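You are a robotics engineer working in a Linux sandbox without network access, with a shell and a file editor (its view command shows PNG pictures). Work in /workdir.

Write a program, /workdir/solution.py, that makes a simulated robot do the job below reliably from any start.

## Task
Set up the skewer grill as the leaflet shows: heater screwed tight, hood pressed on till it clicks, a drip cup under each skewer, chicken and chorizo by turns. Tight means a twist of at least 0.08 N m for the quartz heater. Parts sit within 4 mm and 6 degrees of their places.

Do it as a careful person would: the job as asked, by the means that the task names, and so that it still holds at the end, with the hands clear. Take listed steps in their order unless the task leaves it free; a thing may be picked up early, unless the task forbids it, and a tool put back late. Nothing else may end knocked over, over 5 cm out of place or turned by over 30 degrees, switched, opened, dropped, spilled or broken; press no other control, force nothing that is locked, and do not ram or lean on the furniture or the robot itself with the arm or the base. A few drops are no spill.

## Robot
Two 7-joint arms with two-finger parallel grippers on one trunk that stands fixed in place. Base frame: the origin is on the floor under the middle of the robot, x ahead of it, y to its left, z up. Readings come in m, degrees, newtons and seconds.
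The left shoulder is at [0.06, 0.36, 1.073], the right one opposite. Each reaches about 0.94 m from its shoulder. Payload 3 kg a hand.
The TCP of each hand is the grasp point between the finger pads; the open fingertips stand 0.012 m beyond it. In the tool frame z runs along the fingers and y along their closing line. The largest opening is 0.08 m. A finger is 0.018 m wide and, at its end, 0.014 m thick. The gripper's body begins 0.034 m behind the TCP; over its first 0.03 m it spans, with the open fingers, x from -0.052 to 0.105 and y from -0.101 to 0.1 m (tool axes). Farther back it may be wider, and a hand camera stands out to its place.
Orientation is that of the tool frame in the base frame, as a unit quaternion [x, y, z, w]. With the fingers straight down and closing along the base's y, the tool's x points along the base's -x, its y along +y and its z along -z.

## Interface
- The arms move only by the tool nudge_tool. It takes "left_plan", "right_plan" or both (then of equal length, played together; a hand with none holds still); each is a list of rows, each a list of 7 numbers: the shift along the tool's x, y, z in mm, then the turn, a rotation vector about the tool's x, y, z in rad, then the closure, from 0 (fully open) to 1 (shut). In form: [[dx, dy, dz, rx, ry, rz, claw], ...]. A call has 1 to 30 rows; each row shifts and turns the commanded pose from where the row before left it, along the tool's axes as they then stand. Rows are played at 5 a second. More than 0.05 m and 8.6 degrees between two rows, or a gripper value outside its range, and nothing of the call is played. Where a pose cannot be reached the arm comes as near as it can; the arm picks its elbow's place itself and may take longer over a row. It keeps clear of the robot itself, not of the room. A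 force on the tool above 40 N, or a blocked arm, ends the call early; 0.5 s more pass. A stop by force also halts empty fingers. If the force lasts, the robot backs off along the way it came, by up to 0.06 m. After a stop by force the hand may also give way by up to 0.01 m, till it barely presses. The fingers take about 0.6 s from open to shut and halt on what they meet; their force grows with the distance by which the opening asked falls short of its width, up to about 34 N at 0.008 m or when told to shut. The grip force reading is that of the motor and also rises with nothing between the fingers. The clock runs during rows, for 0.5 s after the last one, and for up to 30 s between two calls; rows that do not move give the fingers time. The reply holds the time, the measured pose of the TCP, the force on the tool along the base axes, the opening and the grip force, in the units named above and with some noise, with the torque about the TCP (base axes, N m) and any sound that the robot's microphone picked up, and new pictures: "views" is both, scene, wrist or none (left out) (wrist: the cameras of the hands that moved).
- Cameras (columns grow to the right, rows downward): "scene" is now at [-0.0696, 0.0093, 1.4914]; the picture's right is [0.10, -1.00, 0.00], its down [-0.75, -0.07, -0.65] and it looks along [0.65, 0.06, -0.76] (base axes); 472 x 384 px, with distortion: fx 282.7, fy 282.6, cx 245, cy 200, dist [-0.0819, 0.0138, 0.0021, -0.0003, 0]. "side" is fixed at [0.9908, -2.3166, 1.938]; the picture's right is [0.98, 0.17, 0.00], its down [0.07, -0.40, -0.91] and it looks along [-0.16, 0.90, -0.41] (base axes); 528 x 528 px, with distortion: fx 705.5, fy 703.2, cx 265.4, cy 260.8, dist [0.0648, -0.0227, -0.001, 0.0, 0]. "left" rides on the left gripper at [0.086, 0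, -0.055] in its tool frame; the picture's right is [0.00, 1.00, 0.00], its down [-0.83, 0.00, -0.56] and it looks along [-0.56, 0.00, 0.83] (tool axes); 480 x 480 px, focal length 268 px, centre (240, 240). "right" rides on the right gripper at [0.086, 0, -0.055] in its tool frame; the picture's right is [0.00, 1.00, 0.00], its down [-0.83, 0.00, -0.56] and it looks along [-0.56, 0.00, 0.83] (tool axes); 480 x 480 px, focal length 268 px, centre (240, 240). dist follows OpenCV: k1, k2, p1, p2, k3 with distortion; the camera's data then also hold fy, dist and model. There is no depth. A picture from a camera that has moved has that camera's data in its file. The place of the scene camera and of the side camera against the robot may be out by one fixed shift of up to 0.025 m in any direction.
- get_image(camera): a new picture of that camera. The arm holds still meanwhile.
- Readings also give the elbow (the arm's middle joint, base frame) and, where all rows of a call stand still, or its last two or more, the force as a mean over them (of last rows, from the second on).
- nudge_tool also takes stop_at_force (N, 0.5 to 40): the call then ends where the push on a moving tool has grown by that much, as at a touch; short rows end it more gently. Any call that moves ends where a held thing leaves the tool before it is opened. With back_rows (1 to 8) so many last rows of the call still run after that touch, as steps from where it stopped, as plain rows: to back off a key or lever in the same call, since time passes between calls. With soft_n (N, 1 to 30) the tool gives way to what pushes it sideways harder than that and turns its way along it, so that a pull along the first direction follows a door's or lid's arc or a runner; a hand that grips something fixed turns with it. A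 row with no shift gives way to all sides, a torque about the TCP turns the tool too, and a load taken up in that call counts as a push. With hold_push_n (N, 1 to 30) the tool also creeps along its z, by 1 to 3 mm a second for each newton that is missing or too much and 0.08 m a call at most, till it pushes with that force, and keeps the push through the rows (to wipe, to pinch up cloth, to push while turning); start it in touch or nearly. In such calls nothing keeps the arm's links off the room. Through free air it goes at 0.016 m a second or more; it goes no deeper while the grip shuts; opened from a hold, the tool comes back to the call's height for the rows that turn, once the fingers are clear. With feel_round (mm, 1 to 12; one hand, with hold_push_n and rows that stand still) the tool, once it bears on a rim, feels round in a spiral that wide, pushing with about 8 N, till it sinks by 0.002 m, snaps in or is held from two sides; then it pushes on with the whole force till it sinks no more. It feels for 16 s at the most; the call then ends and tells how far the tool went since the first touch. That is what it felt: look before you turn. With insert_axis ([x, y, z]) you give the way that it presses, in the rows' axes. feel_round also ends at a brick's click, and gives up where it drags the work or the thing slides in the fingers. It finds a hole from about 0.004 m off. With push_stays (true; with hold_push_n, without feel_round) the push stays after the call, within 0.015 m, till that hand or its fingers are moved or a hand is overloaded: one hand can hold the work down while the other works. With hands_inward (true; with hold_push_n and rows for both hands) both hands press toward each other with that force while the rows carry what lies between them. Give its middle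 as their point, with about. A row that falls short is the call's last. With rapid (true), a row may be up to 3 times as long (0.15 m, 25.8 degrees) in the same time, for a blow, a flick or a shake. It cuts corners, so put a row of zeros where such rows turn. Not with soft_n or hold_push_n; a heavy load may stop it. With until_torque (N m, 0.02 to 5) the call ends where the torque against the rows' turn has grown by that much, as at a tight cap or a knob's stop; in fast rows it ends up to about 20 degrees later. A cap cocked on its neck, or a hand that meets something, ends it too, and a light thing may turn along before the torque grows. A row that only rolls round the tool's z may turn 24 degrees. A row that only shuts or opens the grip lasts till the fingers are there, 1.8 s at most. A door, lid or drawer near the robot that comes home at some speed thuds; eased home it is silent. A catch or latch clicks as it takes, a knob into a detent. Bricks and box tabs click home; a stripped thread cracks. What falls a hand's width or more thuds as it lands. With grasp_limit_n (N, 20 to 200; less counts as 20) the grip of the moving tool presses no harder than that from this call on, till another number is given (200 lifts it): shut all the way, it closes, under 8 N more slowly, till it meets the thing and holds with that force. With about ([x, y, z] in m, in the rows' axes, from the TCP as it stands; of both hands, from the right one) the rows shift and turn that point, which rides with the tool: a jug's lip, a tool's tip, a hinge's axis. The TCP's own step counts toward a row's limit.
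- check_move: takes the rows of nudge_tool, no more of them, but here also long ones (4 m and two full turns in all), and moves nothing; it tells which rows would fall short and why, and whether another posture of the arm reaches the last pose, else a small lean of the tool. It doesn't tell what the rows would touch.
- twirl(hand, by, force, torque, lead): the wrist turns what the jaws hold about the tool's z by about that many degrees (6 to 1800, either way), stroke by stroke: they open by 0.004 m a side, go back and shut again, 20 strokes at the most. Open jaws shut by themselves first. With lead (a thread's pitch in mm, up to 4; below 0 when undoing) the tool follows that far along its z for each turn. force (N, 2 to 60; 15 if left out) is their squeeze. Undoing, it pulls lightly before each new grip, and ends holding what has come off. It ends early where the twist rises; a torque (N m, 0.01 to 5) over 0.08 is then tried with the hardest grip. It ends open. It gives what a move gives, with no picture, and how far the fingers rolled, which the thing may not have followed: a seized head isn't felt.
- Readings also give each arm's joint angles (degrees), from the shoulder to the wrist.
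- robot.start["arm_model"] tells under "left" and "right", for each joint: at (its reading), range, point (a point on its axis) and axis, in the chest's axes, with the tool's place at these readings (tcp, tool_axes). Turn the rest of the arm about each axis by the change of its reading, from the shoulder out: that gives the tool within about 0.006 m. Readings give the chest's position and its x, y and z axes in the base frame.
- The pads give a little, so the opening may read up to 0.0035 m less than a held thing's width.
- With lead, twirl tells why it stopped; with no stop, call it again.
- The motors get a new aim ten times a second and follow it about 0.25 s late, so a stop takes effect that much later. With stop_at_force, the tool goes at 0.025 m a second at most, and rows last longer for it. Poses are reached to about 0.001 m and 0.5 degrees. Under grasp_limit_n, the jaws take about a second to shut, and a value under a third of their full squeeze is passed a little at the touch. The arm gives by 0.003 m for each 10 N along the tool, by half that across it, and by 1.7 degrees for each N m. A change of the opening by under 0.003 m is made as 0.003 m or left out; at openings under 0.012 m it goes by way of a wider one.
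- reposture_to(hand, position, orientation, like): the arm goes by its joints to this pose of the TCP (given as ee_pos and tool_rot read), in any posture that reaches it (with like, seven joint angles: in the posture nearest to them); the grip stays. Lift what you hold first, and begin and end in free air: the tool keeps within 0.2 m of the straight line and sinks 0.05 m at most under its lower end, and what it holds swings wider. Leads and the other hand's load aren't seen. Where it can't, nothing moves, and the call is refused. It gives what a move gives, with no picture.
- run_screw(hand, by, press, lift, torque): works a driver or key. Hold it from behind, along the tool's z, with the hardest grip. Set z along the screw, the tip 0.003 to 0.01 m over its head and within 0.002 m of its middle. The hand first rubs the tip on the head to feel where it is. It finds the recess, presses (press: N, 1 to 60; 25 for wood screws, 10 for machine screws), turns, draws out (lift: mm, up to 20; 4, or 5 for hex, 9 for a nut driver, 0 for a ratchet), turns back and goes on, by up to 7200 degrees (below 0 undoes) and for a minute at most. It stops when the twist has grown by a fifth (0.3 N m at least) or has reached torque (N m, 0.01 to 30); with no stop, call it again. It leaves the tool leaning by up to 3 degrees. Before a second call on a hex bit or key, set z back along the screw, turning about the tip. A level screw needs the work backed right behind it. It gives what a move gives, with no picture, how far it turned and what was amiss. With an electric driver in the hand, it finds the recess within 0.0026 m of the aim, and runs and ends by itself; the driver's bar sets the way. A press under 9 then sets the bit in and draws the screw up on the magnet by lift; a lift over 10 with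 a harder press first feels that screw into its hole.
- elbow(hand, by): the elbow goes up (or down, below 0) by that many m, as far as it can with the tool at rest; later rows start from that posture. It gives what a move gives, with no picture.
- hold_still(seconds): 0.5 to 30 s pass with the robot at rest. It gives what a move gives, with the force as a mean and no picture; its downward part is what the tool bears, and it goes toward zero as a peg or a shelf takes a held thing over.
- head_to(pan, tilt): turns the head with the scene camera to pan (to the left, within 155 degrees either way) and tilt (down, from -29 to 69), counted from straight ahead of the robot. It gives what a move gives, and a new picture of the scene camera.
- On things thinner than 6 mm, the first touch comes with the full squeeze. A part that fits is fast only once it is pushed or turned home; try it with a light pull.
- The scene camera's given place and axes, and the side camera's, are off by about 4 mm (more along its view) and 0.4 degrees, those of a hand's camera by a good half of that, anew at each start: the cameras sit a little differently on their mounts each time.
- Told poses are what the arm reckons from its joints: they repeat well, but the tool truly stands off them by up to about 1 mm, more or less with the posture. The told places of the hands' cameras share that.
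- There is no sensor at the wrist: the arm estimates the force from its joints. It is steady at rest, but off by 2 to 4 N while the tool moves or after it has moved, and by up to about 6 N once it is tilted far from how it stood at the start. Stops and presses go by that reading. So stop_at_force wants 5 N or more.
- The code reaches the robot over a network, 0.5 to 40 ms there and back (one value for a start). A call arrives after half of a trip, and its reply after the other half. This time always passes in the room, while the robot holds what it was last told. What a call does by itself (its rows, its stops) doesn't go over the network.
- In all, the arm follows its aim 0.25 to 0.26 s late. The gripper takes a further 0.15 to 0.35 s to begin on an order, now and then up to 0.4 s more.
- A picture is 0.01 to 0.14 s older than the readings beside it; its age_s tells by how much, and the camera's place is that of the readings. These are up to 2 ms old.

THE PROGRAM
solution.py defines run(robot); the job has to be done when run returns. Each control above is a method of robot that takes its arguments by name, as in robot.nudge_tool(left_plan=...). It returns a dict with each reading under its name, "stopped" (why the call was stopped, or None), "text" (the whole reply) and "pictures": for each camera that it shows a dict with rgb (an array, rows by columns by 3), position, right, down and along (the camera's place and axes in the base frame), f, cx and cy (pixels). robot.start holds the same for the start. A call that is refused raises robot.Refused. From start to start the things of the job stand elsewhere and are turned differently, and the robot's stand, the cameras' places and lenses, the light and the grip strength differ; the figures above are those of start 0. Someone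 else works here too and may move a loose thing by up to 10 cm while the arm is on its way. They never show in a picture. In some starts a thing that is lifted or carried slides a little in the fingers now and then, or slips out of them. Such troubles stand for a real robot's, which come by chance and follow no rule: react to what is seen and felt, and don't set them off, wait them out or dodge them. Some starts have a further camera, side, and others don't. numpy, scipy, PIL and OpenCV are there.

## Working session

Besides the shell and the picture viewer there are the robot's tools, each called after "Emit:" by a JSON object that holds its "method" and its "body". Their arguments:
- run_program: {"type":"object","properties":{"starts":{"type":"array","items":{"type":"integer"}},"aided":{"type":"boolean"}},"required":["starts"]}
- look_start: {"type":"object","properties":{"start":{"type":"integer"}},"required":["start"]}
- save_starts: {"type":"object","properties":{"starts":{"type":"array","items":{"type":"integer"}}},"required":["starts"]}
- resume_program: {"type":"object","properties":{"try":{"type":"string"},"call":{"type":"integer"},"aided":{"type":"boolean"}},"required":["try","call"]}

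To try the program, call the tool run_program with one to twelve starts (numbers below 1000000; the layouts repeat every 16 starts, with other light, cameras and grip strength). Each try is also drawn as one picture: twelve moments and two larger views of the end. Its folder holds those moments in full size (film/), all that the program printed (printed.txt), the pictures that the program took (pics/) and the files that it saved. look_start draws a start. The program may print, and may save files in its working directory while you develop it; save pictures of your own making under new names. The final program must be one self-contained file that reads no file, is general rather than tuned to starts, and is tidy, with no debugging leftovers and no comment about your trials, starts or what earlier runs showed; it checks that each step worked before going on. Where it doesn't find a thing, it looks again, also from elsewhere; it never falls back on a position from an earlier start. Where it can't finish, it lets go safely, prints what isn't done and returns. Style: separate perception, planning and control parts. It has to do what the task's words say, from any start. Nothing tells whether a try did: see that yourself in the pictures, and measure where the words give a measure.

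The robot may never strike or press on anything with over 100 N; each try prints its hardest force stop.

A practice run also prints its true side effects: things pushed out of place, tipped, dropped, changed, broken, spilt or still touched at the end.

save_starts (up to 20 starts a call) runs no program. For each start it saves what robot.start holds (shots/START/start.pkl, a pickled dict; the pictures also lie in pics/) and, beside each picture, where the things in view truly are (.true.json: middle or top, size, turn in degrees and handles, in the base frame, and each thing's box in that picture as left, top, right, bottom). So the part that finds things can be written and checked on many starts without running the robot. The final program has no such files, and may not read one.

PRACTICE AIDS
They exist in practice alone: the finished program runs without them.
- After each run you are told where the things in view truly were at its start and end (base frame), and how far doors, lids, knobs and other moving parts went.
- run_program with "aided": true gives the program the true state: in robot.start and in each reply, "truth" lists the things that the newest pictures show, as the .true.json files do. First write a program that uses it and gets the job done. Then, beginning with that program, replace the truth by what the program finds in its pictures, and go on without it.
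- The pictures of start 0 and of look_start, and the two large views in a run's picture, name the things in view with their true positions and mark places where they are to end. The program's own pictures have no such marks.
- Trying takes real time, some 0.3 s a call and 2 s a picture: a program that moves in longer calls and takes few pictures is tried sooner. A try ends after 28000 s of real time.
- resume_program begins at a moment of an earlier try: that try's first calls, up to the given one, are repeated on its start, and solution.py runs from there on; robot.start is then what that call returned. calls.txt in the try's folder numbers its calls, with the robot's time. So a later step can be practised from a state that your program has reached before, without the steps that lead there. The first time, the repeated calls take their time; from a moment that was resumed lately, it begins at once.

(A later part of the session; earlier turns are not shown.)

```bash
cd /workdir && cat src/b_see.py
```

```text
# ======================================================================================
# Perception: the edges that a shape must show are matched with the edges in the pictures
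# ======================================================================================

FAINT_EDGE = 0.035   # change of log colour per pixel at which an edge counts half
EDGE_VARIANCE = 2.5  # of one edge point in square pixels, allowing for errors that neighbours share


def ramp(values, zero, one):
    return np.clip((values - zero) / (one - zero), 0, 1).astype(np.float32)


def spread_out(counts):
    """For groups of these sizes: the group of each member, and its place in it from 0 to 1."""
    group = np.repeat(np.arange(len(counts)), counts)
    return group, (np.arange(len(group)) - (np.cumsum(counts) - counts)[group] + 0.5) / counts[group]


class Surface:
    """The conical bands that some lathes consist of. Points and eyes are in the frame of the part."""

    def __init__(self, lathes):
        corners = [np.array(lathe.corners, float) * MM for lathe in lathes]
        self.start = np.vstack(corners)
        self.run = np.vstack([np.roll(c, -1, axis=0) - c for c in corners])
        self.normal = unit(self.run)[:, ::-1] * [1, -1]
        self.normal_before = unit(np.vstack([c - np.roll(c, 1, axis=0) for c in corners]))[:, ::-1] * [1, -1]
        owners = [lathe for lathe in lathes for _ in lathe.corners]
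        self.at = np.array([lathe.at for lathe in owners]) * MM
        self.slack = np.array([lathe.slack for lathe in owners]) * MM
        self.paint = np.array([lathe.paint for lathe in owners])
        self.sharp = np.array([not lathe.rounded for lathe in owners])

    def points(self, band, share, angle):
        radius, height = (self.start[band] + share[:, None] * self.run[band]).T
        return np.c_[self.at[band] + radius[:, None] * np.c_[np.cos(angle), np.sin(angle)], height]

    def hides(self, points, eye):
        """Which of the points have this surface between them and the eye."""
        rays = eye - points
        rise = np.where(np.abs(rays[:, 2:]) < 1e-5, 1e-5, rays[:, 2:])
        first, more = (self.start[:, 1] - points[:, 2:]) / rise, self.run[:, 1] / rise
        x, y = (points[:, [i]] - self.at[:, i] + first * rays[:, [i]] for i in (0, 1))
        dx, dy = more * rays[:, [0]], more * rays[:, [1]]
        a = dx ** 2 + dy ** 2 - self.run[:, 0] ** 2 + 1e-18
        b = x * dx + y * dy - self.start[:, 0] * self.run[:, 0]
        square = b ** 2 - a * (x ** 2 + y ** 2 - self.start[:, 0] ** 2)
        hidden = np.zeros(square.shape, bool)
        for sign in (-1, 1):
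            share = (sign * np.sqrt(np.abs(square)) - b) / a
            way = first + share * more
            hidden |= (square > 0) & (np.abs(share - 0.5) <= 0.5) & (way < 1) & (way > 0.7 * MM / norm(rays)[:, None])
        return hidden.any(axis=1)

    def edges(self, eye, spacing):
        """Points, tangents and slack along the rims and outlines that are seen from the eye."""
        aside = eye[:2] - self.at
        reach, bearing = np.maximum(norm(aside), 1e-6), np.arctan2(aside[:, 1], aside[:, 0])

        radius = self.start[:, 0]
        band, share = spread_out(np.minimum(2 * np.pi * radius / spacing, 150).astype(int) * (self.paint != ""))
        to_eye = np.c_[reach[band] * np.cos(2 * np.pi * share), np.full(len(band), eye[2])] - self.start[band]
        faces = [np.sum(normal[band] * to_eye, axis=1) > 0 for normal in (self.normal, self.normal_before)]
        seen = np.where(self.sharp[band], faces[0] | faces[1], faces[0] ^ faces[1])
        angle = (bearing[band] + 2 * np.pi * share)[seen]
        bands = [band[seen]]
        points = [self.points(band[seen], 0 * angle, angle)]
        tangents = [np.c_[-np.sin(angle), np.cos(angle), 0 * angle]]

        outward = np.maximum(self.normal[:, 0], 1e-9)
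        cosine = (radius - self.normal[:, 1] * (eye[2] - self.start[:, 1]) / outward) / reach
        length = norm(self.run) * reach / np.hypot(reach, eye[2] - self.start[:, 1])
        grazed = (np.abs(cosine) < 1) & (outward > 0.01) & (self.paint != "")
        band, share = spread_out(np.round(length / spacing).astype(int) * grazed)
        for sign in (-1, 1):
            angle = bearing[band] + sign * np.arccos(cosine[band])
            bands.append(band)
            points.append(self.points(band, share, angle))
            tangents.append(unit(self.points(band, share + 0.01, angle) - points[-1]))

        points, tangents = np.vstack(points), np.vstack(tangents)
        seen = ~self.hides(points, eye)
        return points[seen], tangents[seen], self.slack[np.concatenate(bands)][seen]

    def patches(self, eye, spacing):
        """Points on the faces that look toward the eye, with their paints."""
        area = 2 * np.pi * (self.start[:, 0] + self.run[:, 0] / 2) * norm(self.run)
        band, share = spread_out(np.minimum(area / spacing ** 2, 80).round().astype(int) * (self.paint != ""))
        angle = 2.39996 * np.arange(len(band))
        points = self.points(band, share, angle)
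        normals = self.normal[band][:, [0, 0, 1]] * np.c_[np.cos(angle), np.sin(angle), np.ones(len(band))]
        seen = np.flatnonzero(np.sum(normals * unit(eye - points), axis=1) > 0.25)
        seen = seen[~self.hides(points[seen], eye)]
        return points[seen], self.paint[band[seen]]


@lru_cache(maxsize=None)
def surface_of(kind):
    return Surface(kind.shape)


@lru_cache(maxsize=None)
def hull_of(kind):
    return Surface([ring("", (0, bottom), (radius, bottom), (radius, top), (0, top), at=(x, y))
                    for x, y, radius, bottom, top in kind.hull])


class View:
    """A picture of a hand camera, with maps of its edges and colours."""

    def __init__(self, picture, tool, opening, mount, blockers=()):
        axes = np.array([picture["right"], picture["down"], picture["along"]], float).T
        self.pose = Pose(np.array(picture["position"], float), Rotation.from_matrix(axes).as_matrix()) @ mount
        self.focal, self.centre = picture["f"], np.array([picture["cx"], picture["cy"]]) - 0.5
        self.tool, self.blockers = tool, blockers
        self.rgb = np.asarray(picture["rgb"])
        self.open = self.beside_hand(opening)
        shade = self.log_colours(15)
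        self.slopes = [cv2.Scharr(shade, -1, *order, scale=1 / 32) for order in ((1, 0), (0, 1))]

    def log_colours(self, floor):
        return np.log(cv2.GaussianBlur(self.rgb.astype(np.float32), (0, 0), 0.7) + floor)

    def beside_hand(self, opening):
        """1 where the picture shows the room, 0 where it shows the gripper."""
        half = opening / 2 / MM
        finger = (((0, 10), (14, 10), (0, -5), (15, -5)), ((10, -6), (15, -3), (19, -34), (38, -26), (40, -36)))
        blocks = [[(x, side * (half + y), z) for x in (-9, 9) for y, z in block] for block in finger for side in (-1, 1)]
        blocks.append(list(product((-16, 16), (-102, 102), (-37, -50))))
        mask = np.ones(self.rgb.shape[:2], np.uint8)
        for block in blocks:
            corners = self.project(self.tool.outward(np.array(block) * MM))
            cv2.fillConvexPoly(mask, cv2.convexHull(corners.round().astype(np.int32)), 0)
        return cv2.erode(mask, np.ones((7, 7)), borderValue=0)

    @cached_property
    def paints(self):
        """For each paint, how well each pixel fits it. The green table top sets the standard."""
        red, green, blue = self.log_colours(3).transpose(2, 0, 1)
        greenish = (green - red > 0.1) & (green - blue > 0.05)
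        tint, light = (np.median(m[greenish]) if greenish.any() else usual
                       for m, usual in ((green - red, 0.22), (green, 4.8)))
        plain = ramp(green - red, 0.7 * tint, 0.45 * tint)
        grey = ramp(red - blue, 0.6, 0.4)
        fits = {"plain": plain, "steel": np.maximum(plain * grey, 0.3),
                "white": plain * grey * ramp(red - light, -0.1, 0.15),
                "dusky": ramp(green - light - 0.5 * plain, -0.1, -0.35) * ramp(red - green, 0.55, 0.35),
                "black": ramp(np.maximum(red, green) - light, -0.4, -0.7) * grey,
                "yellow": ramp(green - blue, 0.36, 0.48) * ramp(red - green, 0.0, 0.1) * ramp(red - green, 0.8, 0.65),
                "red": ramp(red - green, 0.55, 0.7)}
        return {paint: fit.astype(np.float16) for paint, fit in fits.items()}

    @cached_property
    def paints_near(self):
        return {paint: cv2.dilate(cv2.blur(fit.astype(np.float32), (3, 3)), np.ones((7, 7))).astype(np.float16)
                for paint, fit in self.paints.items()}

    @cached_property
    def grain(self):
        """The direction of the edges near each pixel, as a complex number of the doubled angle."""
        slope = self.slopes[0] + 1j * self.slopes[1]
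        grain = np.sum(slope ** 2, axis=2) / (np.sum(np.abs(slope) ** 2, axis=2) + (1.5 * FAINT_EDGE) ** 2)
        return cv2.GaussianBlur(grain.real, (0, 0), 1.0) + 1j * cv2.GaussianBlur(grain.imag, (0, 0), 1.0)

    def pixels(self, points):
        """Where points of the camera frame lie in the picture."""
        return points[..., :2] / np.maximum(points[..., 2:], 1e-4) * self.focal + self.centre

    def project(self, points):
        return self.pixels(self.pose.inward(points))

    @staticmethod
    def read(image, pixels):
        return image[np.clip(pixels[..., 1] + 0.5, 0, image.shape[0] - 1).astype(np.intp),
                     np.clip(pixels[..., 0] + 0.5, 0, image.shape[1] - 1).astype(np.intp)]

    def shows(self, points, others):
        """Which points are in the picture and not behind a gripper or one of the other things."""
        seen = self.read(self.open, self.project(points)) > 0
        for thing in (*self.blockers, *others):
            local, eye = thing.pose.inward(points[seen]), thing.pose.inward(self.pose.p)
            seen[seen] = ~hull_of(thing.kind).hides(local + 3 * MM * unit(eye - local), eye)
        return seen

    def edges_along(self, pixels, normals, reach):
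        """For each whole step along each normal: where the nearest edge is, and how clear it is."""
        steps = np.arange(-reach, reach + 1)
        places = (pixels[:, None] + steps[:, None] * normals[:, None]).astype(np.float32)
        dx, dy = (cv2.remap(slope, places, None, cv2.INTER_LINEAR) for slope in self.slopes)
        nx, ny = normals.T.astype(np.float32)[:, :, None, None]
        across, along = norm(dx * nx + dy * ny), norm(dy * nx - dx * ny)
        clarity = (across ** 2 - 4 * along ** 2) / (across ** 2 + FAINT_EDGE ** 2) * self.read(self.open, places)
        before, after = np.roll(across, 1, axis=1), np.roll(across, -1, axis=1)
        peaks = (across > before) & (across >= after) & (clarity > 0.15)
        peaks[:, [0, -1]], clarity[:, [0, -1]] = True, 0
        exact = steps + np.clip((after - before) / np.maximum(4 * across - 2 * (before + after), 1e-6), -0.5, 0.5)
        nearest = tuple(ndimage.distance_transform_edt(~peaks, (1000, 1), return_distances=False, return_indices=True))
        return exact[nearest], clarity[nearest]


class EdgeProblem:
    """The edges near the outline of a part, and how that outline shifts with some parameters."""

    def __init__(self, views, kind, poses_for, at, spread, others):
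        nudged = [poses_for(at + 0.01 * step) for step in np.eye(len(at))]
        outlines, shifts, leeway = [], [], []
        for i, (view, pose) in enumerate(zip(views, poses_for(at))):
            eye = pose.inverse().p
            pixel_size = norm(eye - kind.length / 2 * MM * UP) / view.focal
            edges = surface_of(kind).edges(eye, 2.5 * pixel_size)
            seen = np.flatnonzero(view.shows(view.pose.outward(pose.outward(edges[0])), others))
            stride = 1 + int(spread * len(seen) * len(views) / 400)
            points, tangents, slack = (values[seen[::stride]] for values in edges)
            pixels = view.pixels(pose.outward(points))
            normals = unit(view.pixels(pose.outward(points + 1e-4 * tangents)) - pixels)[:, ::-1] * [1, -1]
            shifts.append([np.sum((view.pixels(poses[i].outward(points)) - pixels) * normals, axis=1) / 0.01
                           for poses in nudged])
            leeway.append(np.hypot(1, 1.5 * slack / pixel_size))
            outlines.append((view, pixels, normals))
        self.at, self.shifts, self.leeway = at, np.hstack(shifts), np.concatenate(leeway)
        self.count = len(self.leeway)
        if self.count:
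            self.reach = int(min(5 + 3 * spread * norm(self.shifts.T).max(), 90))
            found = [view.edges_along(pixels, normals, self.reach) for view, pixels, normals in outlines if len(pixels)]
            self.places, self.clarity = (np.vstack(tables) for tables in zip(*found))

    def agreement(self, guesses, blur):
        """For each guess and outline point: the gap to the nearest edge, and the weight of that edge."""
        shifts = (guesses - self.at) @ self.shifts
        cells = np.arange(self.count), np.clip(shifts + self.reach + 0.5, 0, 2 * self.reach).astype(np.intp)
        gaps = self.places[cells] - shifts
        return gaps, self.clarity[cells] * np.exp(-0.5 * (gaps / (blur * self.leeway)) ** 2) / self.leeway

    def best(self, guesses, blur, count):
        merit = self.agreement(guesses, blur)[1].sum(axis=1) - np.sum(guesses ** 2, axis=1)
        return guesses[np.argsort(-merit)[:count]]

    def improved(self, guesses, blur):
        gaps, weights = self.agreement(guesses, blur)
        pulls = weights[:, None, :] * self.shifts / (EDGE_VARIANCE * self.leeway ** 2)
        stiffness = pulls @ self.shifts.T + np.eye(len(self.at))
        return guesses + np.linalg.solve(stiffness, pulls @ gaps[:, :, None] - guesses[:, :, None])[:, :, 0]


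def match(views, kind, poses_for, size, others=()):
    """The parameters at which a shape fits the views best, and the share of its edges that are then found.

    poses_for gives the pose of the part in each camera's frame for parameters of about -2 to 2.
    """
    random = np.random.default_rng(0)
    best = np.zeros(size)
    for spread, tries in ((1.0, min(8 ** size, 2400)), (0.2, 100), (0.0, 0)):
        problem = EdgeProblem(views, kind, poses_for, best, spread, others)
        if problem.count < 25:
            return np.zeros(size), 0.0
        scatter = random.normal(size=(tries, size)) * random.uniform(0.3, 1.5, (tries, 1))
        guesses = np.vstack([best, best + spread * scatter])
        for blur, count in ((4, 120), (3, 120), (2, 60), (1.5, 30), (1, 15)) if tries else ():
            guesses = np.vstack([best, problem.improved(problem.best(guesses, blur, count), blur)])
        for count in (8, 8, 1, 1):
            guesses = problem.improved(problem.best(guesses, 0.8, count), 0.8)
        best = guesses[0]
    return best, problem.agreement(guesses, 1.0)[1].sum() / np.sum(1 / problem.leeway)


def slides(distance, *directions):
    return [np.r_[distance * np.asarray(direction, float), 0, 0, 0] for direction in directions]


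def swings(angle, *axes):
    return [np.r_[0, 0, 0, np.radians(angle) * np.asarray(axis, float)] for axis in axes]


def twisted(pose, twist, pivot):
    rotation = Rotation.from_rotvec(twist[3:]).as_matrix()
    return Pose(pivot + rotation @ (pose.p - pivot) + twist[:3], rotation @ pose.R)


def refine(views, thing, freedom, others=(), pivot=None):
    """A thing moved within its freedom to where the views show it, and the share of its edges found."""
    pivot = thing.pose.p if pivot is None else pivot
    cameras = [view.pose.inverse() for view in views]

    def poses_for(amounts):
        pose = twisted(thing.pose, amounts @ freedom, pivot)
        return [camera @ pose for camera in cameras]

    best, support = match(views, thing.kind, poses_for, len(freedom), others)
    return Thing(thing.kind, twisted(thing.pose, best @ freedom, pivot)), support


def mount_error(views, base, others=()):
    """How a hand camera sits off its told place, from views of the base from several sides."""
    axes = np.eye(3)
    base_freedom = slides(2 * MM, *axes) + swings(1, UP)
    mount_freedom = slides(2 * MM, *axes[:2]) + slides(4 * MM, axes[2]) + swings(0.25, *axes)

    def unpack(amounts):
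        return (twisted(base.pose, amounts[:4] @ base_freedom, base.pose.p),
                twisted(Pose(np.zeros(3)), amounts[4:] @ mount_freedom, np.zeros(3)))

    def poses_for(amounts):
        pose, mount = unpack(amounts)
        return [(view.pose @ mount).inverse() @ pose for view in views]

    best, support = match(views, BASE, poses_for, 10, others)
    pose, mount = unpack(best)
    return mount, Thing(BASE, pose), support
```

```bash
cd /workdir && cat src/b_find.py
```

```text
SURE = 0.62   # the certainty from which a thing counts as seen
Search = namedtuple("Search", "places floors leans")


def paint_fit(views, thing, others):
    """How well the views show the chief paint of a thing, from 0 to 1, and the share of it that is in sight."""
    chief = thing.kind.marks[0][0]
    in_any_light = "plain" if chief == "white" else chief
    fits, in_sight = [], 0.0
    for view in views:
        points, paints = surface_of(thing.kind).patches(thing.pose.inward(view.pose.p), 4 * MM)
        points = thing.pose.outward(points[paints == chief] if chief in paints else points)
        seen = view.shows(points, others)
        in_sight = max(in_sight, seen.sum() / max(len(seen), 1))
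        fits += list(view.read(view.paints[in_any_light], view.project(points[seen])))
    return (np.mean(fits) if fits else 1.0), in_sight


def locate(views, thing, freedom, others, pivot=None):
    """A thing moved to where the views show it, and how certain it is that it is there."""
    found, support = refine(views, thing, freedom, others, thing.middle if pivot is None else pivot)
    if thing.kind in (CUP, GUARD) and thing.lean > 135:
        support *= 0.85   # upside down, these show hardly an edge that they do not show upright too
    return found, support / thing.kind.clarity


def identify(views, thing, freedom, others, either_way_up=True):
    """The same, but it also minds the colours, and whether the base is turned round or a part turned over."""
    kind = thing.kind
    starts = [thing.pose @ Pose(np.zeros(3), turn(UP, yaw)) for yaw in range(0, 60 if kind is BASE else 1, 10)]
    results = [locate(views, Thing(kind, start), freedom, others) for start in starts]
    if either_way_up and kind in (CUP, GUARD):
        over = results[0][0].pose @ Pose(kind.length * MM * UP, turn([1, 0, 0], 180))
        results.append(locate(views, Thing(kind, over), freedom, others))
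    found, certainty = max(results, key=itemgetter(1))
    return found, certainty * ramp(paint_fit(views, found, others)[0], 0.1, 0.4)


def freedom_at_rest(thing):
    """The ways in which a thing that stands or lies somewhere may differ from the belief."""
    x, y = np.eye(3)[:2]
    if thing.kind is BASE:
        return slides(3 * MM, x, y) + slides(MM, UP) + swings(2, UP)
    if thing.lean < 8:
        return slides(3 * MM, x, y) + slides(MM, UP) + swings(2 if thing.kind in SKEWERS else 0.5, x, y)
    return slides(3 * MM, x, y) + slides(2 * MM, UP) + swings(300 / max(thing.kind.length, 50), *thing.pose.R.T[:2])


def track(views, thing, others):
    """The thing where the views show it near its believed place, or None."""
    found, certainty = locate(views, thing, freedom_at_rest(thing), others)
    return found if certainty >= SURE else None


def track_held(views, thing, tool, others):
    """The same for a part in the fingers, which may have slid or swung between the pads."""
    x, y, z = tool.R.T
    freedom = (slides(4 * MM, np.cross(y, thing.pose.z)) + slides(5 * MM, thing.pose.z) + slides(MM, y)
               + swings(4, y) + swings(1, x, z))
    found, certainty = None, SURE
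    for angles in ((0,), (15, -15, 30, -30)):
        for angle, slide in product(angles, (0, -10, -20)):
            swung = tool @ Pose(np.zeros(3), turn([0, 1, 0], angle)) @ tool.inverse() @ thing.pose.raised(slide * MM)
            other, other_certainty = locate(views, Thing(thing.kind, swung), freedom, others, tool.p)
            if other_certainty >= certainty and other.between_pads(tool, 3):
                found, certainty = other, 1.04 * other_certainty
        if found:
            break
    return found


def depth_sunk(views, seat, others):
    """How far a part has gone down from its seat, or None if it is not seen."""
    x, y = np.eye(3)[:2]
    freedom = slides(MM, x, y) + slides(3 * MM, UP) + swings(1, x, y)
    starts = [seat.shifted(-share * seat.kind.sink * MM * UP) for share in (1, 0.5, 0)]
    found, certainty = max((locate(views, start, freedom, others) for start in starts), key=itemgetter(1))
    return seat.middle[2] - found.middle[2] if certainty >= SURE else None


def vanished(view, thing, others):
    """Whether the place of a thing is in plain sight and shows nothing of its paint."""
    fit, in_sight = paint_fit([view], thing, others)
    return in_sight > 0.8 and fit < 0.05


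def workspace_grid(step):
    """Places (x, y) ahead of the robot, a little farther than it can reach."""
    return np.stack(np.meshgrid(np.arange(0.4, 1.12, step), np.arange(-0.7, 0.7, step), indexing="ij"), axis=-1)


def shows_paint(views, paint, points, least):
    """Which points are seen at least so often, and mostly in this paint."""
    count, fit = 0, 0.0
    for view in views:
        pixels = view.project(points)
        seen = view.read(view.open, pixels)
        count, fit = count + seen, fit + seen * view.read(view.paints_near[paint], pixels)
    return (count >= min(least, len(views))) & (fit >= 0.6 * count)


def candidates(views, kind, places, floors, leans):
    """Feet and axes of the poses, resting on one of these heights, in which a kind shows its marks."""
    (first_paint, *first), *rest = kind.marks
    anchors_at = {}
    feet, axes = [np.zeros((0, 3))], [np.zeros((0, 3))]
    for floor, lean in product(floors, leans):
        count = 1 + int(np.sin(np.radians(lean)) * max(kind.length, 40) / 2)
        turns = np.array([turn(UP, 360 * i / count) @ turn([0, 1, 0], lean) for i in range(count)])
        height = round(floor + foot_height(kind, lean) + (turns[0] @ first)[2] * MM, 3)
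        if height not in anchors_at:
            anchors = np.c_[places, np.full(len(places), height)]
            anchors_at[height] = anchors[shows_paint(views, first_paint, anchors, 2)]
        foot = (anchors_at[height][:, None] - turns @ first * MM).reshape(-1, 3)
        which = np.arange(len(foot)) % count
        for paint, *point in rest:
            keep = shows_paint(views, paint, foot + (turns @ point)[which] * MM, 1)
            foot, which = foot[keep], which[keep]
        feet.append(foot)
        axes.append(turns[which, :, 2])
    return np.vstack(feet), np.vstack(axes)


@lru_cache(maxsize=None)
def sketch(kind, slope, distance, detail):
    """Edges and patches of the round part of a kind, for an eye in its x-z plane."""
    surface = Surface([lathe for lathe in kind.shape if not any(lathe.at)])
    eye = kind.length / 2 * MM * UP + distance * np.array([np.cos(slope), 0, np.sin(slope)])
    spacing = (kind.length + 4 * max(radius for _, _, radius, *_ in kind.hull)) * MM / detail
    return (*surface.edges(eye, spacing)[:2], *surface.patches(eye, 1.5 * spacing))


def likeness(views, kind, feet, axes, detail):
    """A quick measure of how much the views look like a kind in each of many poses."""
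    sums, counts = np.zeros((2, len(feet))), np.zeros((2, len(feet)))
    for view in views:
        to_eye = view.pose.p - feet - kind.length / 2 * MM * axes
        slope = np.arcsin(np.clip(np.sum(unit(to_eye) * axes, axis=1), -1, 1))
        aside = unit(np.cross(axes, to_eye))
        frames = (np.stack([np.cross(aside, axes), aside, axes], axis=1) @ view.pose.R).astype(np.float32)
        origins = view.pose.inward(feet)[:, None].astype(np.float32)
        inside = view.read(view.open, view.project(view.pose.p - to_eye)) > 0
        aspects = np.round(slope / 0.15) + 1j * np.round(np.log(norm(to_eye)) / 0.3)
        for aspect in np.unique(aspects[inside]):
            edges, tangents, patches, paints = sketch(kind, 0.15 * aspect.real, np.exp(0.3 * aspect.imag), detail)
            members = np.flatnonzero(inside & (aspects == aspect))
            for group in np.array_split(members, 1 + len(members) // 1000):
                on_edges, ahead, on_patches = (view.pixels(points @ frames[group] + origins[group])
                                               for points in (edges, edges + MM * tangents, patches))
                along = (unit(ahead - on_edges) @ [1, -1j]) ** 2
                fits = np.zeros(on_patches.shape[:2])
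                for paint in set(paints):
                    fits[:, paints == paint] = view.read(view.paints[paint], on_patches[:, paints == paint])
                for row, pixels, values in ((0, on_edges, -(view.read(view.grain, on_edges) * along).real),
                                            (1, on_patches, fits)):
                    seen = view.read(view.open, pixels)
                    sums[row, group] += (seen * values).sum(axis=1) / max(seen.shape[1], 1)
                    counts[row, group] += seen.sum(axis=1) / max(seen.shape[1], 1)
    return [1.0, 0.3] @ (sums / (counts + 0.5))


def overlap(a, b):
    """Whether two things would stand in each other."""
    samples = np.array([a.point(a.kind.length * share) for share in (0.2, 0.35, 0.5, 0.65, 0.8)])
    x, y, z = b.pose.inward(samples).T / MM
    return any(np.any((np.hypot(x - cx, y - cy) < radius + 2) & (z > bottom) & (z < top))
               for cx, cy, radius, bottom, top in b.kind.hull)


def sightings(views, kind, count, search, known):
    """So many likely poses of a kind that a search gives, clear of the known things, with their certainties."""
    feet, axes = candidates(views, kind, *search)
    for detail, keep in ((14, 6000), (40, 1500)):
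        batches = np.array_split(np.arange(len(feet)), 1 + len(feet) // 50000)
        order = np.argsort(-np.concatenate([likeness(views, kind, feet[b], axes[b], detail) for b in batches]))[:keep]
        feet, axes = feet[order], axes[order]
    tried, lever = [], max(kind.length, 60)
    while len(feet) and len(tried) < count:
        guess = Thing(kind, Pose(feet[0], align(UP, axes[0])))
        apart = norm(feet - guess.pose.p) + norm(feet + lever * MM * axes - guess.point(lever)) > 0.035
        feet, axes = feet[apart], axes[apart]
        if not any(overlap(guess, other) for other in known):
            freedom = freedom_at_rest(guess) + (slides(4 * MM, *np.eye(3)) if len(search.floors) > 1 else [])
            tried.append(identify(views, guess, freedom, known))
    return tried


def find(views, kind, count, searches, known):
    """Up to so many things of a kind, other than the known things, the most certain first."""
    tried = [seen for search in searches for seen in sightings(views, kind, count + 4, search, known)]
    lowest = min(min(search.floors) for search in searches) - 8 * MM
    found = []
    for thing, certainty in sorted(tried, key=itemgetter(1), reverse=True):
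        if certainty >= SURE and thing.bottom > lowest and not any(overlap(thing, t) for t in (*known, *found)):
            found.append(thing)
    return found[:count]


def turned_base(base, yaw):
    """The base with its spindles counted from the one that lies nearest to this direction."""
    return Thing(BASE, Pose(base.pose.p, turn(UP, wrap(azimuth_of(base.pose.R[:, 0]), yaw, 60))))


def find_base(views, world):
    """The base at its believed place or wherever else the views show it, or None."""
    places = workspace_grid(0.008).reshape(-1, 2)
    if world.base is None:
        return next(iter(find(views, BASE, 1, [Search(places, np.arange(0.6, 0.9, 0.008), [0])], [])), None)
    base = track(views, world.base, world.parts(world.base))
    for moved in [] if base else find(views, BASE, 1, [Search(places, [world.table], [0])], []):
        base = turned_base(moved, azimuth_of(world.base.pose.R[:, 0]))
    return base


def with_label_in_front(views, base, others):
    """The base turned so that the dark label on its red wall looks along its -y, as in the leaflet."""
    def darkness(turned):
        normals = np.array([heading(angle) for angle in range(-105, -74, 3)] * 3)
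        points = turned.pose.outward((114 * normals + np.repeat([17, 22, 27], 11)[:, None] * UP) * MM)
        dark = []
        for view in views:
            facing = np.sum(normals @ turned.pose.R.T * unit(view.pose.p - points), axis=1) > 0.25
            dark += list(1 - view.read(view.paints["red"], view.project(points[facing & view.shows(points, others)])))
        return np.sum(dark) / (len(dark) + 10)

    return max((turned_base(base, yaw) for yaw in range(-90, 270, 60)), key=darkness)


def chart_rack(views, world):
    """Notes a socket under each skewer that stands in the rack, and measures all sockets anew."""
    for thing in world.loose:
        if thing.kind in SKEWERS and thing not in world.fallen():
            foot = np.r_[thing.point(15)[:2], world.table]
            world.sockets = [socket for socket in world.sockets if norm(socket.pose.p - foot) > 0.02]
            world.sockets.append(Thing(RACK_SOCKET, Pose(foot)))
    feet = [(track(views, socket, world.parts()) or socket).pose.p for socket in world.sockets]
    rows = sum((heading(4 * azimuth_of(a - b)) for a, b in product(feet, feet) if 0.02 < norm(a - b) < 0.08), 0 * UP)
    world.sockets = [Thing(RACK_SOCKET, Pose(foot, turn(UP, azimuth_of(rows) / 4))) for foot in feet]


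def chart_table(views, world):
    """Notes the bare spots and the edges of the table top, and sets posts where it ends at something unknown."""
    places = workspace_grid(0.01)
    shape = places.shape[:2]
    points = np.c_[places.reshape(-1, 2), np.full(places[..., 0].size, world.table)]
    seen, bare = np.zeros((2, len(points)), bool)
    for view in views:
        shown = view.shows(points, world.parts())
        seen |= shown
        bare |= shown & (view.read(view.paints_near["plain"], view.project(points)) < 0.5)
    for socket in world.sockets:
        seen &= norm(points - socket.pose.p) > 0.07
    unknown = ndimage.binary_opening((seen & ~bare).reshape(shape), np.ones((5, 5)))
    away = unit(points * [1, 1, 0])
    before = np.indices(shape).reshape(2, -1) - 2 * away[:, :2].T
    border = unknown.ravel() & ndimage.map_coordinates(bare.reshape(shape), before, order=0)
    world.posts = []
    for point, direction in zip((points + 0.012 * away)[border], away[border]):
        if all(norm(post.pose.p - point) > 0.02 for post in world.posts):
            world.posts.append(Thing(POST, Pose(point, align(UP, unit(UP + 0.35 * direction)))))
    roomy = ndimage.binary_erosion(bare.reshape(shape), np.ones((9, 9)))
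    world.bare = list(points.reshape(*shape, 3)[::3, ::3][roomy[::3, ::3]])
    top = points[ndimage.binary_dilation(roomy, np.ones((9, 9))).ravel() | (norm(points - world.base.pose.p) < 0.12)]
    world.edges = ConvexHull(top[:, :2]).equations


def searches_for(world, kind, fallen):
    """Where and how to look for a part: standing, or fallen on the table or, near where it was lost, on something."""
    places, coarse = (workspace_grid(step).reshape(-1, 2) for step in ((0.006, 0.01) if kind is GUARD else (0.004, 0.006)))
    if world.edges is not None:
        places, coarse = (grid[world.inland(grid) > -0.01] for grid in (places, coarse))
    if not fallen:
        return [Search(places, [world.table + (RACK_FLOOR * MM if kind in SKEWERS else 0)], [0])]
    searches = [Search(places, [world.table], kind.rests)]
    if world.lost_at is not None:
        near = coarse[norm(coarse - world.lost_at[:2]) < 0.15 + kind.length * MM]
        floors = world.table + np.array([0, 12, PLATE_TOP, PLATE_TOP + 14]) * MM
        searches.append(Search(near, floors, range(0, 181, 12 if kind.length > 60 else 18)))
    return searches


def take_stock(views, world, fallen_too):
    """Brings the world up to date. True if every part is accounted for."""
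    believed, world.loose = world.loose, []
    while believed:
        thing = believed.pop()
        seen, certainty = identify(views, thing, freedom_at_rest(thing), world.parts() + believed, either_way_up=False)
        if certainty >= SURE and not any(overlap(seen, other) for other in world.loose):
            world.add(seen)
    for slot in SLOTS if world.lost_at is not None else ():
        if slot not in world.filled and world.missing(slot.kind) > 0:
            seen = track(views, world.seat(slot), world.parts())
            if seen:
                world.add(seen)
    for fallen, kind in product((False, True)[:1 + fallen_too], PARTS):
        if world.missing(kind) > 0:
            for seen in find(views, kind, world.missing(kind), searches_for(world, kind, fallen), world.parts()):
                world.add(seen)
    chart_rack(views, world)
    chart_table(views, world)
    return all(world.missing(kind) <= 0 for kind in PARTS)
```

```bash
cd /workdir && sed -n 1,330p src/c_plan.py
```

```text
# ======================================================================================
# Planning
# ======================================================================================

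UPPER_ARM, FOREARM, WRIST_BACK, WRIST_ASIDE, WRIST_RADIUS = 0.3266, 0.3928, 0.207, 0.088, 0.055
APPROACH = 0.07          # length of the last, straight way to a grip
HEADROOM = 0.03          # room under a part before it is lowered, in case it has slid in the fingers
FINGER_GAP = 6 * MM      # room on each side of a part when the fingers come and go
LEAST_CLEARANCE = 5 * MM
GOOD_CLEARANCE = 22 * MM
EASY_REACH = 0.66        # level distance from a shoulder up to which the hand can turn freely
AWKWARD = 8.0            # the cost from which a transfer is only taken if there is no better one
PULL = 0.04              # how far the base is drawn nearer when a hand cannot get behind it
FAR = 0.12               # distance from which a thing is not in the way


def arm_posture(side, pose):
    """Stretch from shoulder to wrist, wrist bend, forearm twist and wrist roll, elbow up."""
    to_flange = pose.p - WRIST_BACK * pose.z - SHOULDER[side]
    ahead = unit(to_flange * [1, 1, 0])
    across = np.cross(UP, ahead)
    guide = unit(ahead - 0.3 * UP)
    aside = unit(guide - (guide @ pose.z) * pose.z)
    to_wrist = to_flange - WRIST_ASIDE * aside
    stretch = norm(to_wrist)
    cosine = (stretch ** 2 + FOREARM ** 2 - UPPER_ARM ** 2) / (2 * stretch * FOREARM)
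    dip = np.arccos(min(cosine, 1.0)) - np.arcsin(to_wrist[2] / stretch) + np.radians(12.1)
    forearm = np.cos(dip) * ahead - np.sin(dip) * UP
    bend = np.degrees(np.arctan2(forearm @ aside, forearm @ pose.z))
    twist = np.degrees(np.arcsin(np.clip(across @ pose.z, -1, 1)))
    roll = wrap(SIDES[side] * azimuth_of([-aside @ pose.R[:, 0], -aside @ pose.R[:, 1]]), -45)
    return SHOULDER[side] + to_wrist, forearm, stretch, bend, twist, roll


def strain(side, pose):
    """How awkward a tool pose is for the arm; infinite where it cannot be taken."""
    _, _, stretch, bend, twist, roll = arm_posture(side, pose)
    if not (0.3 < stretch < 0.7175 and bend > -23 and abs(twist) < 50 and -190 < roll < 100):
        return np.inf
    return ((max(stretch - 0.685, 0) / 0.02) ** 2 + (twist / 35) ** 2 + (roll / 150) ** 2
            + (max(abs(roll + 45) - 120, 0) / 20) ** 2 + (max(20 - bend, 0) / 30) ** 2)


def box_points(x, y, z, spacing):
    """Points on the faces of a box, given in mm."""
    axes = [np.linspace(a, b, int(np.ceil(abs(b - a) / spacing)) + 1) for a, b in (x, y, z)]
    grid = np.array(list(product(*axes)))
    on_face = np.isin(grid[:, 0], x) | np.isin(grid[:, 1], y) | np.isin(grid[:, 2], z)
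    return grid[on_face] * MM


def ring_points(radius, heights, count):
    return np.array([radius * heading(360 * i / count) + h * UP for h in heights for i in range(count)]) * MM


@lru_cache(maxsize=None)
def hand_points(opening):
    """Points on the gripper in the tool frame: those of the fingertips, and all others."""
    half = opening / 2 / MM
    tips = [box_points((-9, 9), (s * half, s * (half + 14.5)), (-7, 12), 10) for s in (-1, 1)]
    rest = [box_points((-10, 10), (s * (half + 15), s * (half + 27)), (-36, -20), 12) for s in (-1, 1)]
    rest += [box_points((-20, 20), (-102, 102), (-34, -34), 10.5),
             box_points((-20, 20), (-102, 102), (-125, -52), 21),
             box_points((-53, -29), (-18, 18), (-80, -44), 18),
             box_points((76, 99), (-13, 13), (-80, -50), 16),
             box_points((99, 112), (-13, 13), (-75, -62), 26),
             box_points((35, 75), (-5, 5), (-92, -76), 20),
             ring_points(45, range(-110, -200, -25), 14),
             box_points((25, 68), (25, 68), (-145, -115), 22)]
    return np.vstack(tips), np.vstack(rest)


def wrist_points(side, pose):
    """Middles of balls that enclose the wrist and the front of the forearm."""
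    wrist, forearm, *_ = arm_posture(side, pose)
    across = unit(np.cross(UP, forearm))
    return np.array([wrist - back * forearm + out * across for back in (0, 0.06, 0.12) for out in (-0.06, 0, 0.06)])


@lru_cache(maxsize=None)
def part_points(kind):
    return np.vstack([np.zeros(3), *(ring_points(radius, np.linspace(bottom, top, int((top - bottom) / 15) + 2), 10)
                                     for _, _, radius, bottom, top in kind.hull)])


class Obstacles:
    """The table top and the hulls of some things."""

    def __init__(self, table, things, shunned=()):
        self.table, self.shunned = table, shunned
        self.cylinders = np.array([(*thing.pose.outward(np.array([x, y, (bottom + top) / 2]) * MM), *thing.pose.z,
                                    radius * MM, (top - bottom) / 2 * MM)
                                   for thing in things for x, y, radius, bottom, top in thing.kind.hull]).reshape(-1, 8)

    @classmethod
    def of(cls, world, *without, hands=()):
        return cls(world.table, [*world.parts(*without), *world.sockets, *world.posts, *hands], world.shunned)

    @staticmethod
    def gaps(points, cylinders):
        middle, axis, (radius, half) = cylinders[:, :3], cylinders[:, 3:6], cylinders[:, 6:].T
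        along = points @ axis.T - np.sum(middle * axis, axis=1)
        square = np.sum(points ** 2, axis=1)[:, None] - 2 * points @ middle.T + np.sum(middle ** 2, axis=1)
        out, over = np.sqrt(np.maximum(square - along ** 2, 0)) - radius, np.abs(along) - half
        return np.where((out > 0) & (over > 0), np.sqrt(out ** 2 + over ** 2), np.maximum(out, over))

    def distance(self, points, table=True):
        """The least distance of these points from any obstacle, as far as it matters."""
        centre = points.mean(axis=0, keepdims=True)
        near = self.gaps(centre, self.cylinders)[0] < norm(points - centre).max() + FAR
        least = self.gaps(points, self.cylinders[near]).min(initial=FAR)
        return min(least, points[:, 2].min() - self.table) if table else least

    def room_round(self, thing):
        return self.distance(thing.pose.outward(part_points(thing.kind)), table=False)

    def failures(self, pose):
        """How often a tool pose like this one has failed."""
        return sum(norm(pose.p - other.p) < 0.015 and np.trace(pose.R.T @ other.R) > 2.95 for other in self.shunned)

    def clearance(self, side, pose, opening, load=None):
        """Room round the hand, wrist and load. Fingertips work close to things and need less."""
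        tips, rest = hand_points(round(opening, 3))
        if load is not None:
            rest = np.vstack([rest, load.pose.outward(part_points(load.kind))])
        return min(self.distance(pose.outward(rest)), 3 * self.distance(pose.outward(tips) + 4 * MM * UP),
                   self.distance(wrist_points(side, pose)) - WRIST_RADIUS)


@dataclass(frozen=True)
class Grip:
    """How the tool stands to a part: at which of its holds, tilted, short of its axis, and turned about it."""
    kind: Kind
    hold: int = 0
    tilt: float = 0.0
    short: float = 0.0
    snug: bool = False   # whether it makes do with very little room
    azimuth: float = 0.0
    over: bool = False   # whether the azimuth counts for a part that is upside down

    @property
    def width(self):
        return self.kind.holds[self.hold][1] * MM

    @property
    def opening(self):
        return self.width + (1 if self.snug else 2) * FINGER_GAP

    def axes_of(self, thing):
        flip = turn([1, 0, 0], 180 * self.over)
        return align(flip[:, 2], thing.pose.z) @ flip

    def tool_pose(self, thing, table):
        upright = self.axes_of(thing)
        pose = Pose(thing.point(self.kind.holds[self.hold][0]) - self.short * upright @ heading(self.azimuth),
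                    upright @ tool_axes(self.azimuth, self.tilt))
        lowest = pose.outward(hand_points(round(self.opening, 3))[0])[:, 2].min()
        return pose.raised(max(table + 2.5 * MM - lowest, 0.0))

    def reaches(self, thing, tool):
        """Whether the pads cover enough of the part's axis; the table may keep them off it."""
        heights = np.clip(self.kind.holds[self.hold][0] + np.arange(-10, 11), 1, self.kind.length - 1)
        x, _, z = tool.inward(thing.pose.p + np.outer(np.unique(heights) * MM, thing.pose.z)).T / MM
        return np.sum((np.abs(x) < 8) & (z < 10)) >= 4

    @property
    def fits(self):
        """Whether the open hand keeps clear of the part itself."""
        part = Thing(self.kind, Pose(np.zeros(3)))
        tips, rest = map(self.tool_pose(part, -np.inf).outward, hand_points(round(self.opening, 3)))
        hull = Obstacles(-np.inf, [part])
        return hull.distance(tips) > -2 * MM and hull.distance(rest) > 3 * MM


@dataclass(frozen=True)
class Transfer:
    """One hand takes a part with one grip and sets it down with another turn of the same grip."""
    cost: float
    side: str
    thing: Thing
    target: Thing
    take: Grip
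    put: Grip
    early: float = 0.0   # height over its target at which the part is let go
    slot: Slot = None    # the slot that the target belongs to, if it is on the grill

    @property
    def entry(self):
        """The length of the guided way down to the target."""
        kind = self.target.kind
        return kind.entry * MM if self.slot or kind in SKEWERS and self.target.lean < 8 else 0.0

    def probe(self, misses):
        """How far to aim off. In a steep grip the camera does not see a skewer's tip, and misjudges its distance."""
        blind = self.target.kind in SKEWERS and self.put.tilt > 40
        return blind * (0, -3, -6, 3, 6)[misses % 5] * MM * heading(self.put.azimuth)

    def hover(self, table):
        """The tool pose from which the part is lowered."""
        return self.put.tool_pose(self.target, table).raised(self.entry + HEADROOM)


def rise_of(thing, obstacles):
    """How far a part has to go straight up to come free of what it stands in or on."""
    points = thing.pose.outward(part_points(thing.kind))
    rises = np.arange(0.015, 0.2, 0.01)
    return next((rise for rise in rises if obstacles.distance(points + rise * UP) > 8 * MM), rises[-1])


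def passage(pose, rise):
    """The tool poses on the way to a grip and up from it."""
    return [pose, pose.raised(rise / 2), pose.raised(rise), pose.backed(APPROACH)]


def way_cost(side, poses, grip, obstacles):
    """The cost of a few tool poses that a hand has to pass through for a grip."""
    cost = 0.0
    for pose in poses:
        cost = max(cost, strain(side, pose))
        if cost == np.inf:
            return cost
    room = GOOD_CLEARANCE
    for pose in poses:
        room = min(room, obstacles.clearance(side, pose, grip.opening))
        if room < (1.5 * MM if grip.snug else LEAST_CLEARANCE):
            return np.inf
    return cost + ((GOOD_CLEARANCE - room) / (7 * MM)) ** 2


def best_grip(side, thing, grip, obstacles, rise):
    """The cheapest turn of a grip about a part that is to rise, or come down, by so much."""
    best, grip = (np.inf, None), replace(grip, over=thing.lean > 135)
    upright = grip.axes_of(thing)
    for azimuth in range(0, 360, 6):
        if (upright @ tool_axes(azimuth, grip.tilt))[2, 2] > -0.5:
            continue
        grip = replace(grip, azimuth=azimuth)
        pose = grip.tool_pose(thing, obstacles.table)
        if strain(side, pose) < best[0] and grip.reaches(thing, pose):
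            cost = way_cost(side, passage(pose, rise), grip, obstacles) + (pose.R[2, 1] / 0.2) ** 2
            cost += AWKWARD * obstacles.failures(pose) * (10 if grip.snug else 1)
            if cost < best[0]:
                best = (cost, grip)
    return best


def best_put(side, target, grip, obstacles, rise):
    """Cost, grip and height of release. A cup on its spindle may slide down the last bit."""
    on_spindle = target.kind is CUP and target.lean < 1 and target.pose.p[2] > obstacles.table + 0.03
    best = (np.inf, None, 0.0)
    for early in (0.0, 0.008, 0.016, 0.022) if on_spindle else (0.0,):
        if best[0] > 100 * early:
            cost, put = best_grip(side, target.shifted(early * UP), grip, obstacles, rise - early)
            if cost + 100 * early < best[0]:
                best = (cost + 100 * early, put, early)
    return best


def usual_grips(kind):
    """The grips with which a part can be put on, each with its cost."""
    return [(0.1 * rank + (short / 3) ** 2, Grip(kind, tilt=tilt, short=np.copysign(short, tilt) * MM))
            for short in (0, 4, 8) if short < kind.holds[0][1] / 3 for rank, tilt in enumerate(kind.tilts)]


@lru_cache(maxsize=None)
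def all_grips(kind):
    """The grips with which a part can be taken as it lies, each with its cost."""
    styles = (0, 0, False), (4, 6, False), (12, 3, True), (14, 8, True)
    grips = [(hold + cost, Grip(kind, hold, tilt, np.copysign(short, tilt) * MM, snug))
             for cost, short, snug in styles for hold in range(len(kind.holds)) for tilt in range(-180, 180, 6)]
    return [(cost, grip) for cost, grip in grips if grip.fits]


def overreach(points, sides=tuple(SIDES)):
    """By how much places lie farther out than one of these arms reaches with ease."""
    return np.maximum(np.min([norm((points - SHOULDER[side])[..., :2]) for side in sides], axis=0) - EASY_REACH, 0)


def first_easy(transfers, limit):
    """The first of these transfers that costs less than the limit, else the cheapest, or None."""
    best = None
    for transfer in filter(None, transfers):
        best = min(best or transfer, transfer, key=attrgetter("cost"))
        if best.cost < limit:
            break
    return best


class Planner:
    """Chooses transfers in the world as it is believed to be now."""

    def __init__(self, world):
        self.world = world
        self.room_for, self.best_take = lru_cache(None)(self.room_for), lru_cache(None)(self.best_take)

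    def room_for(self, thing, *without):
        """The obstacles round a part, and how far it rises or comes down among them."""
        obstacles = Obstacles.of(self.world, *without)
        return obstacles, rise_of(thing, obstacles) + HEADROOM

    def best_take(self, side, thing, grip):
        return best_grip(side, thing, grip, *self.room_for(thing, thing))

    def vacant(self, target, *without):
        return Obstacles(0.0, [thing for thing in self.world.loose if thing not in without]).room_round(target) > 0

    def transfer(self, things, target, grips):
        """The best way to bring one of these parts to the target in one go, or None."""
        best, least = None, np.inf
        gone = things if len(things) == 1 else ()
        put_with = lru_cache(None)(lambda side, grip: best_put(side, target, grip, *self.room_for(target, *gone)))
        for (grip_cost, grip), side in product(grips, SIDES) if self.vacant(target, *gone) else ():
            put_cost = 0.0
            for thing in things:
                if grip_cost + put_cost >= least:
                    break
                take_cost, take = self.best_take(side, thing, grip)
                take_cost += 3 * norm(target.middle - thing.middle)
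                if grip_cost + take_cost < least:
                    put_cost, put, early = put_with(side, grip)
                    if grip_cost + take_cost + put_cost < least:
                        least = grip_cost + take_cost + put_cost
                        best = Transfer(least, side, thing, target, take, put, early)
        return best

    def put_on(self, things, slot):
        transfer = self.transfer(things, self.world.seat(slot), usual_grips(slot.kind))
        return transfer and replace(transfer, slot=slot)
```

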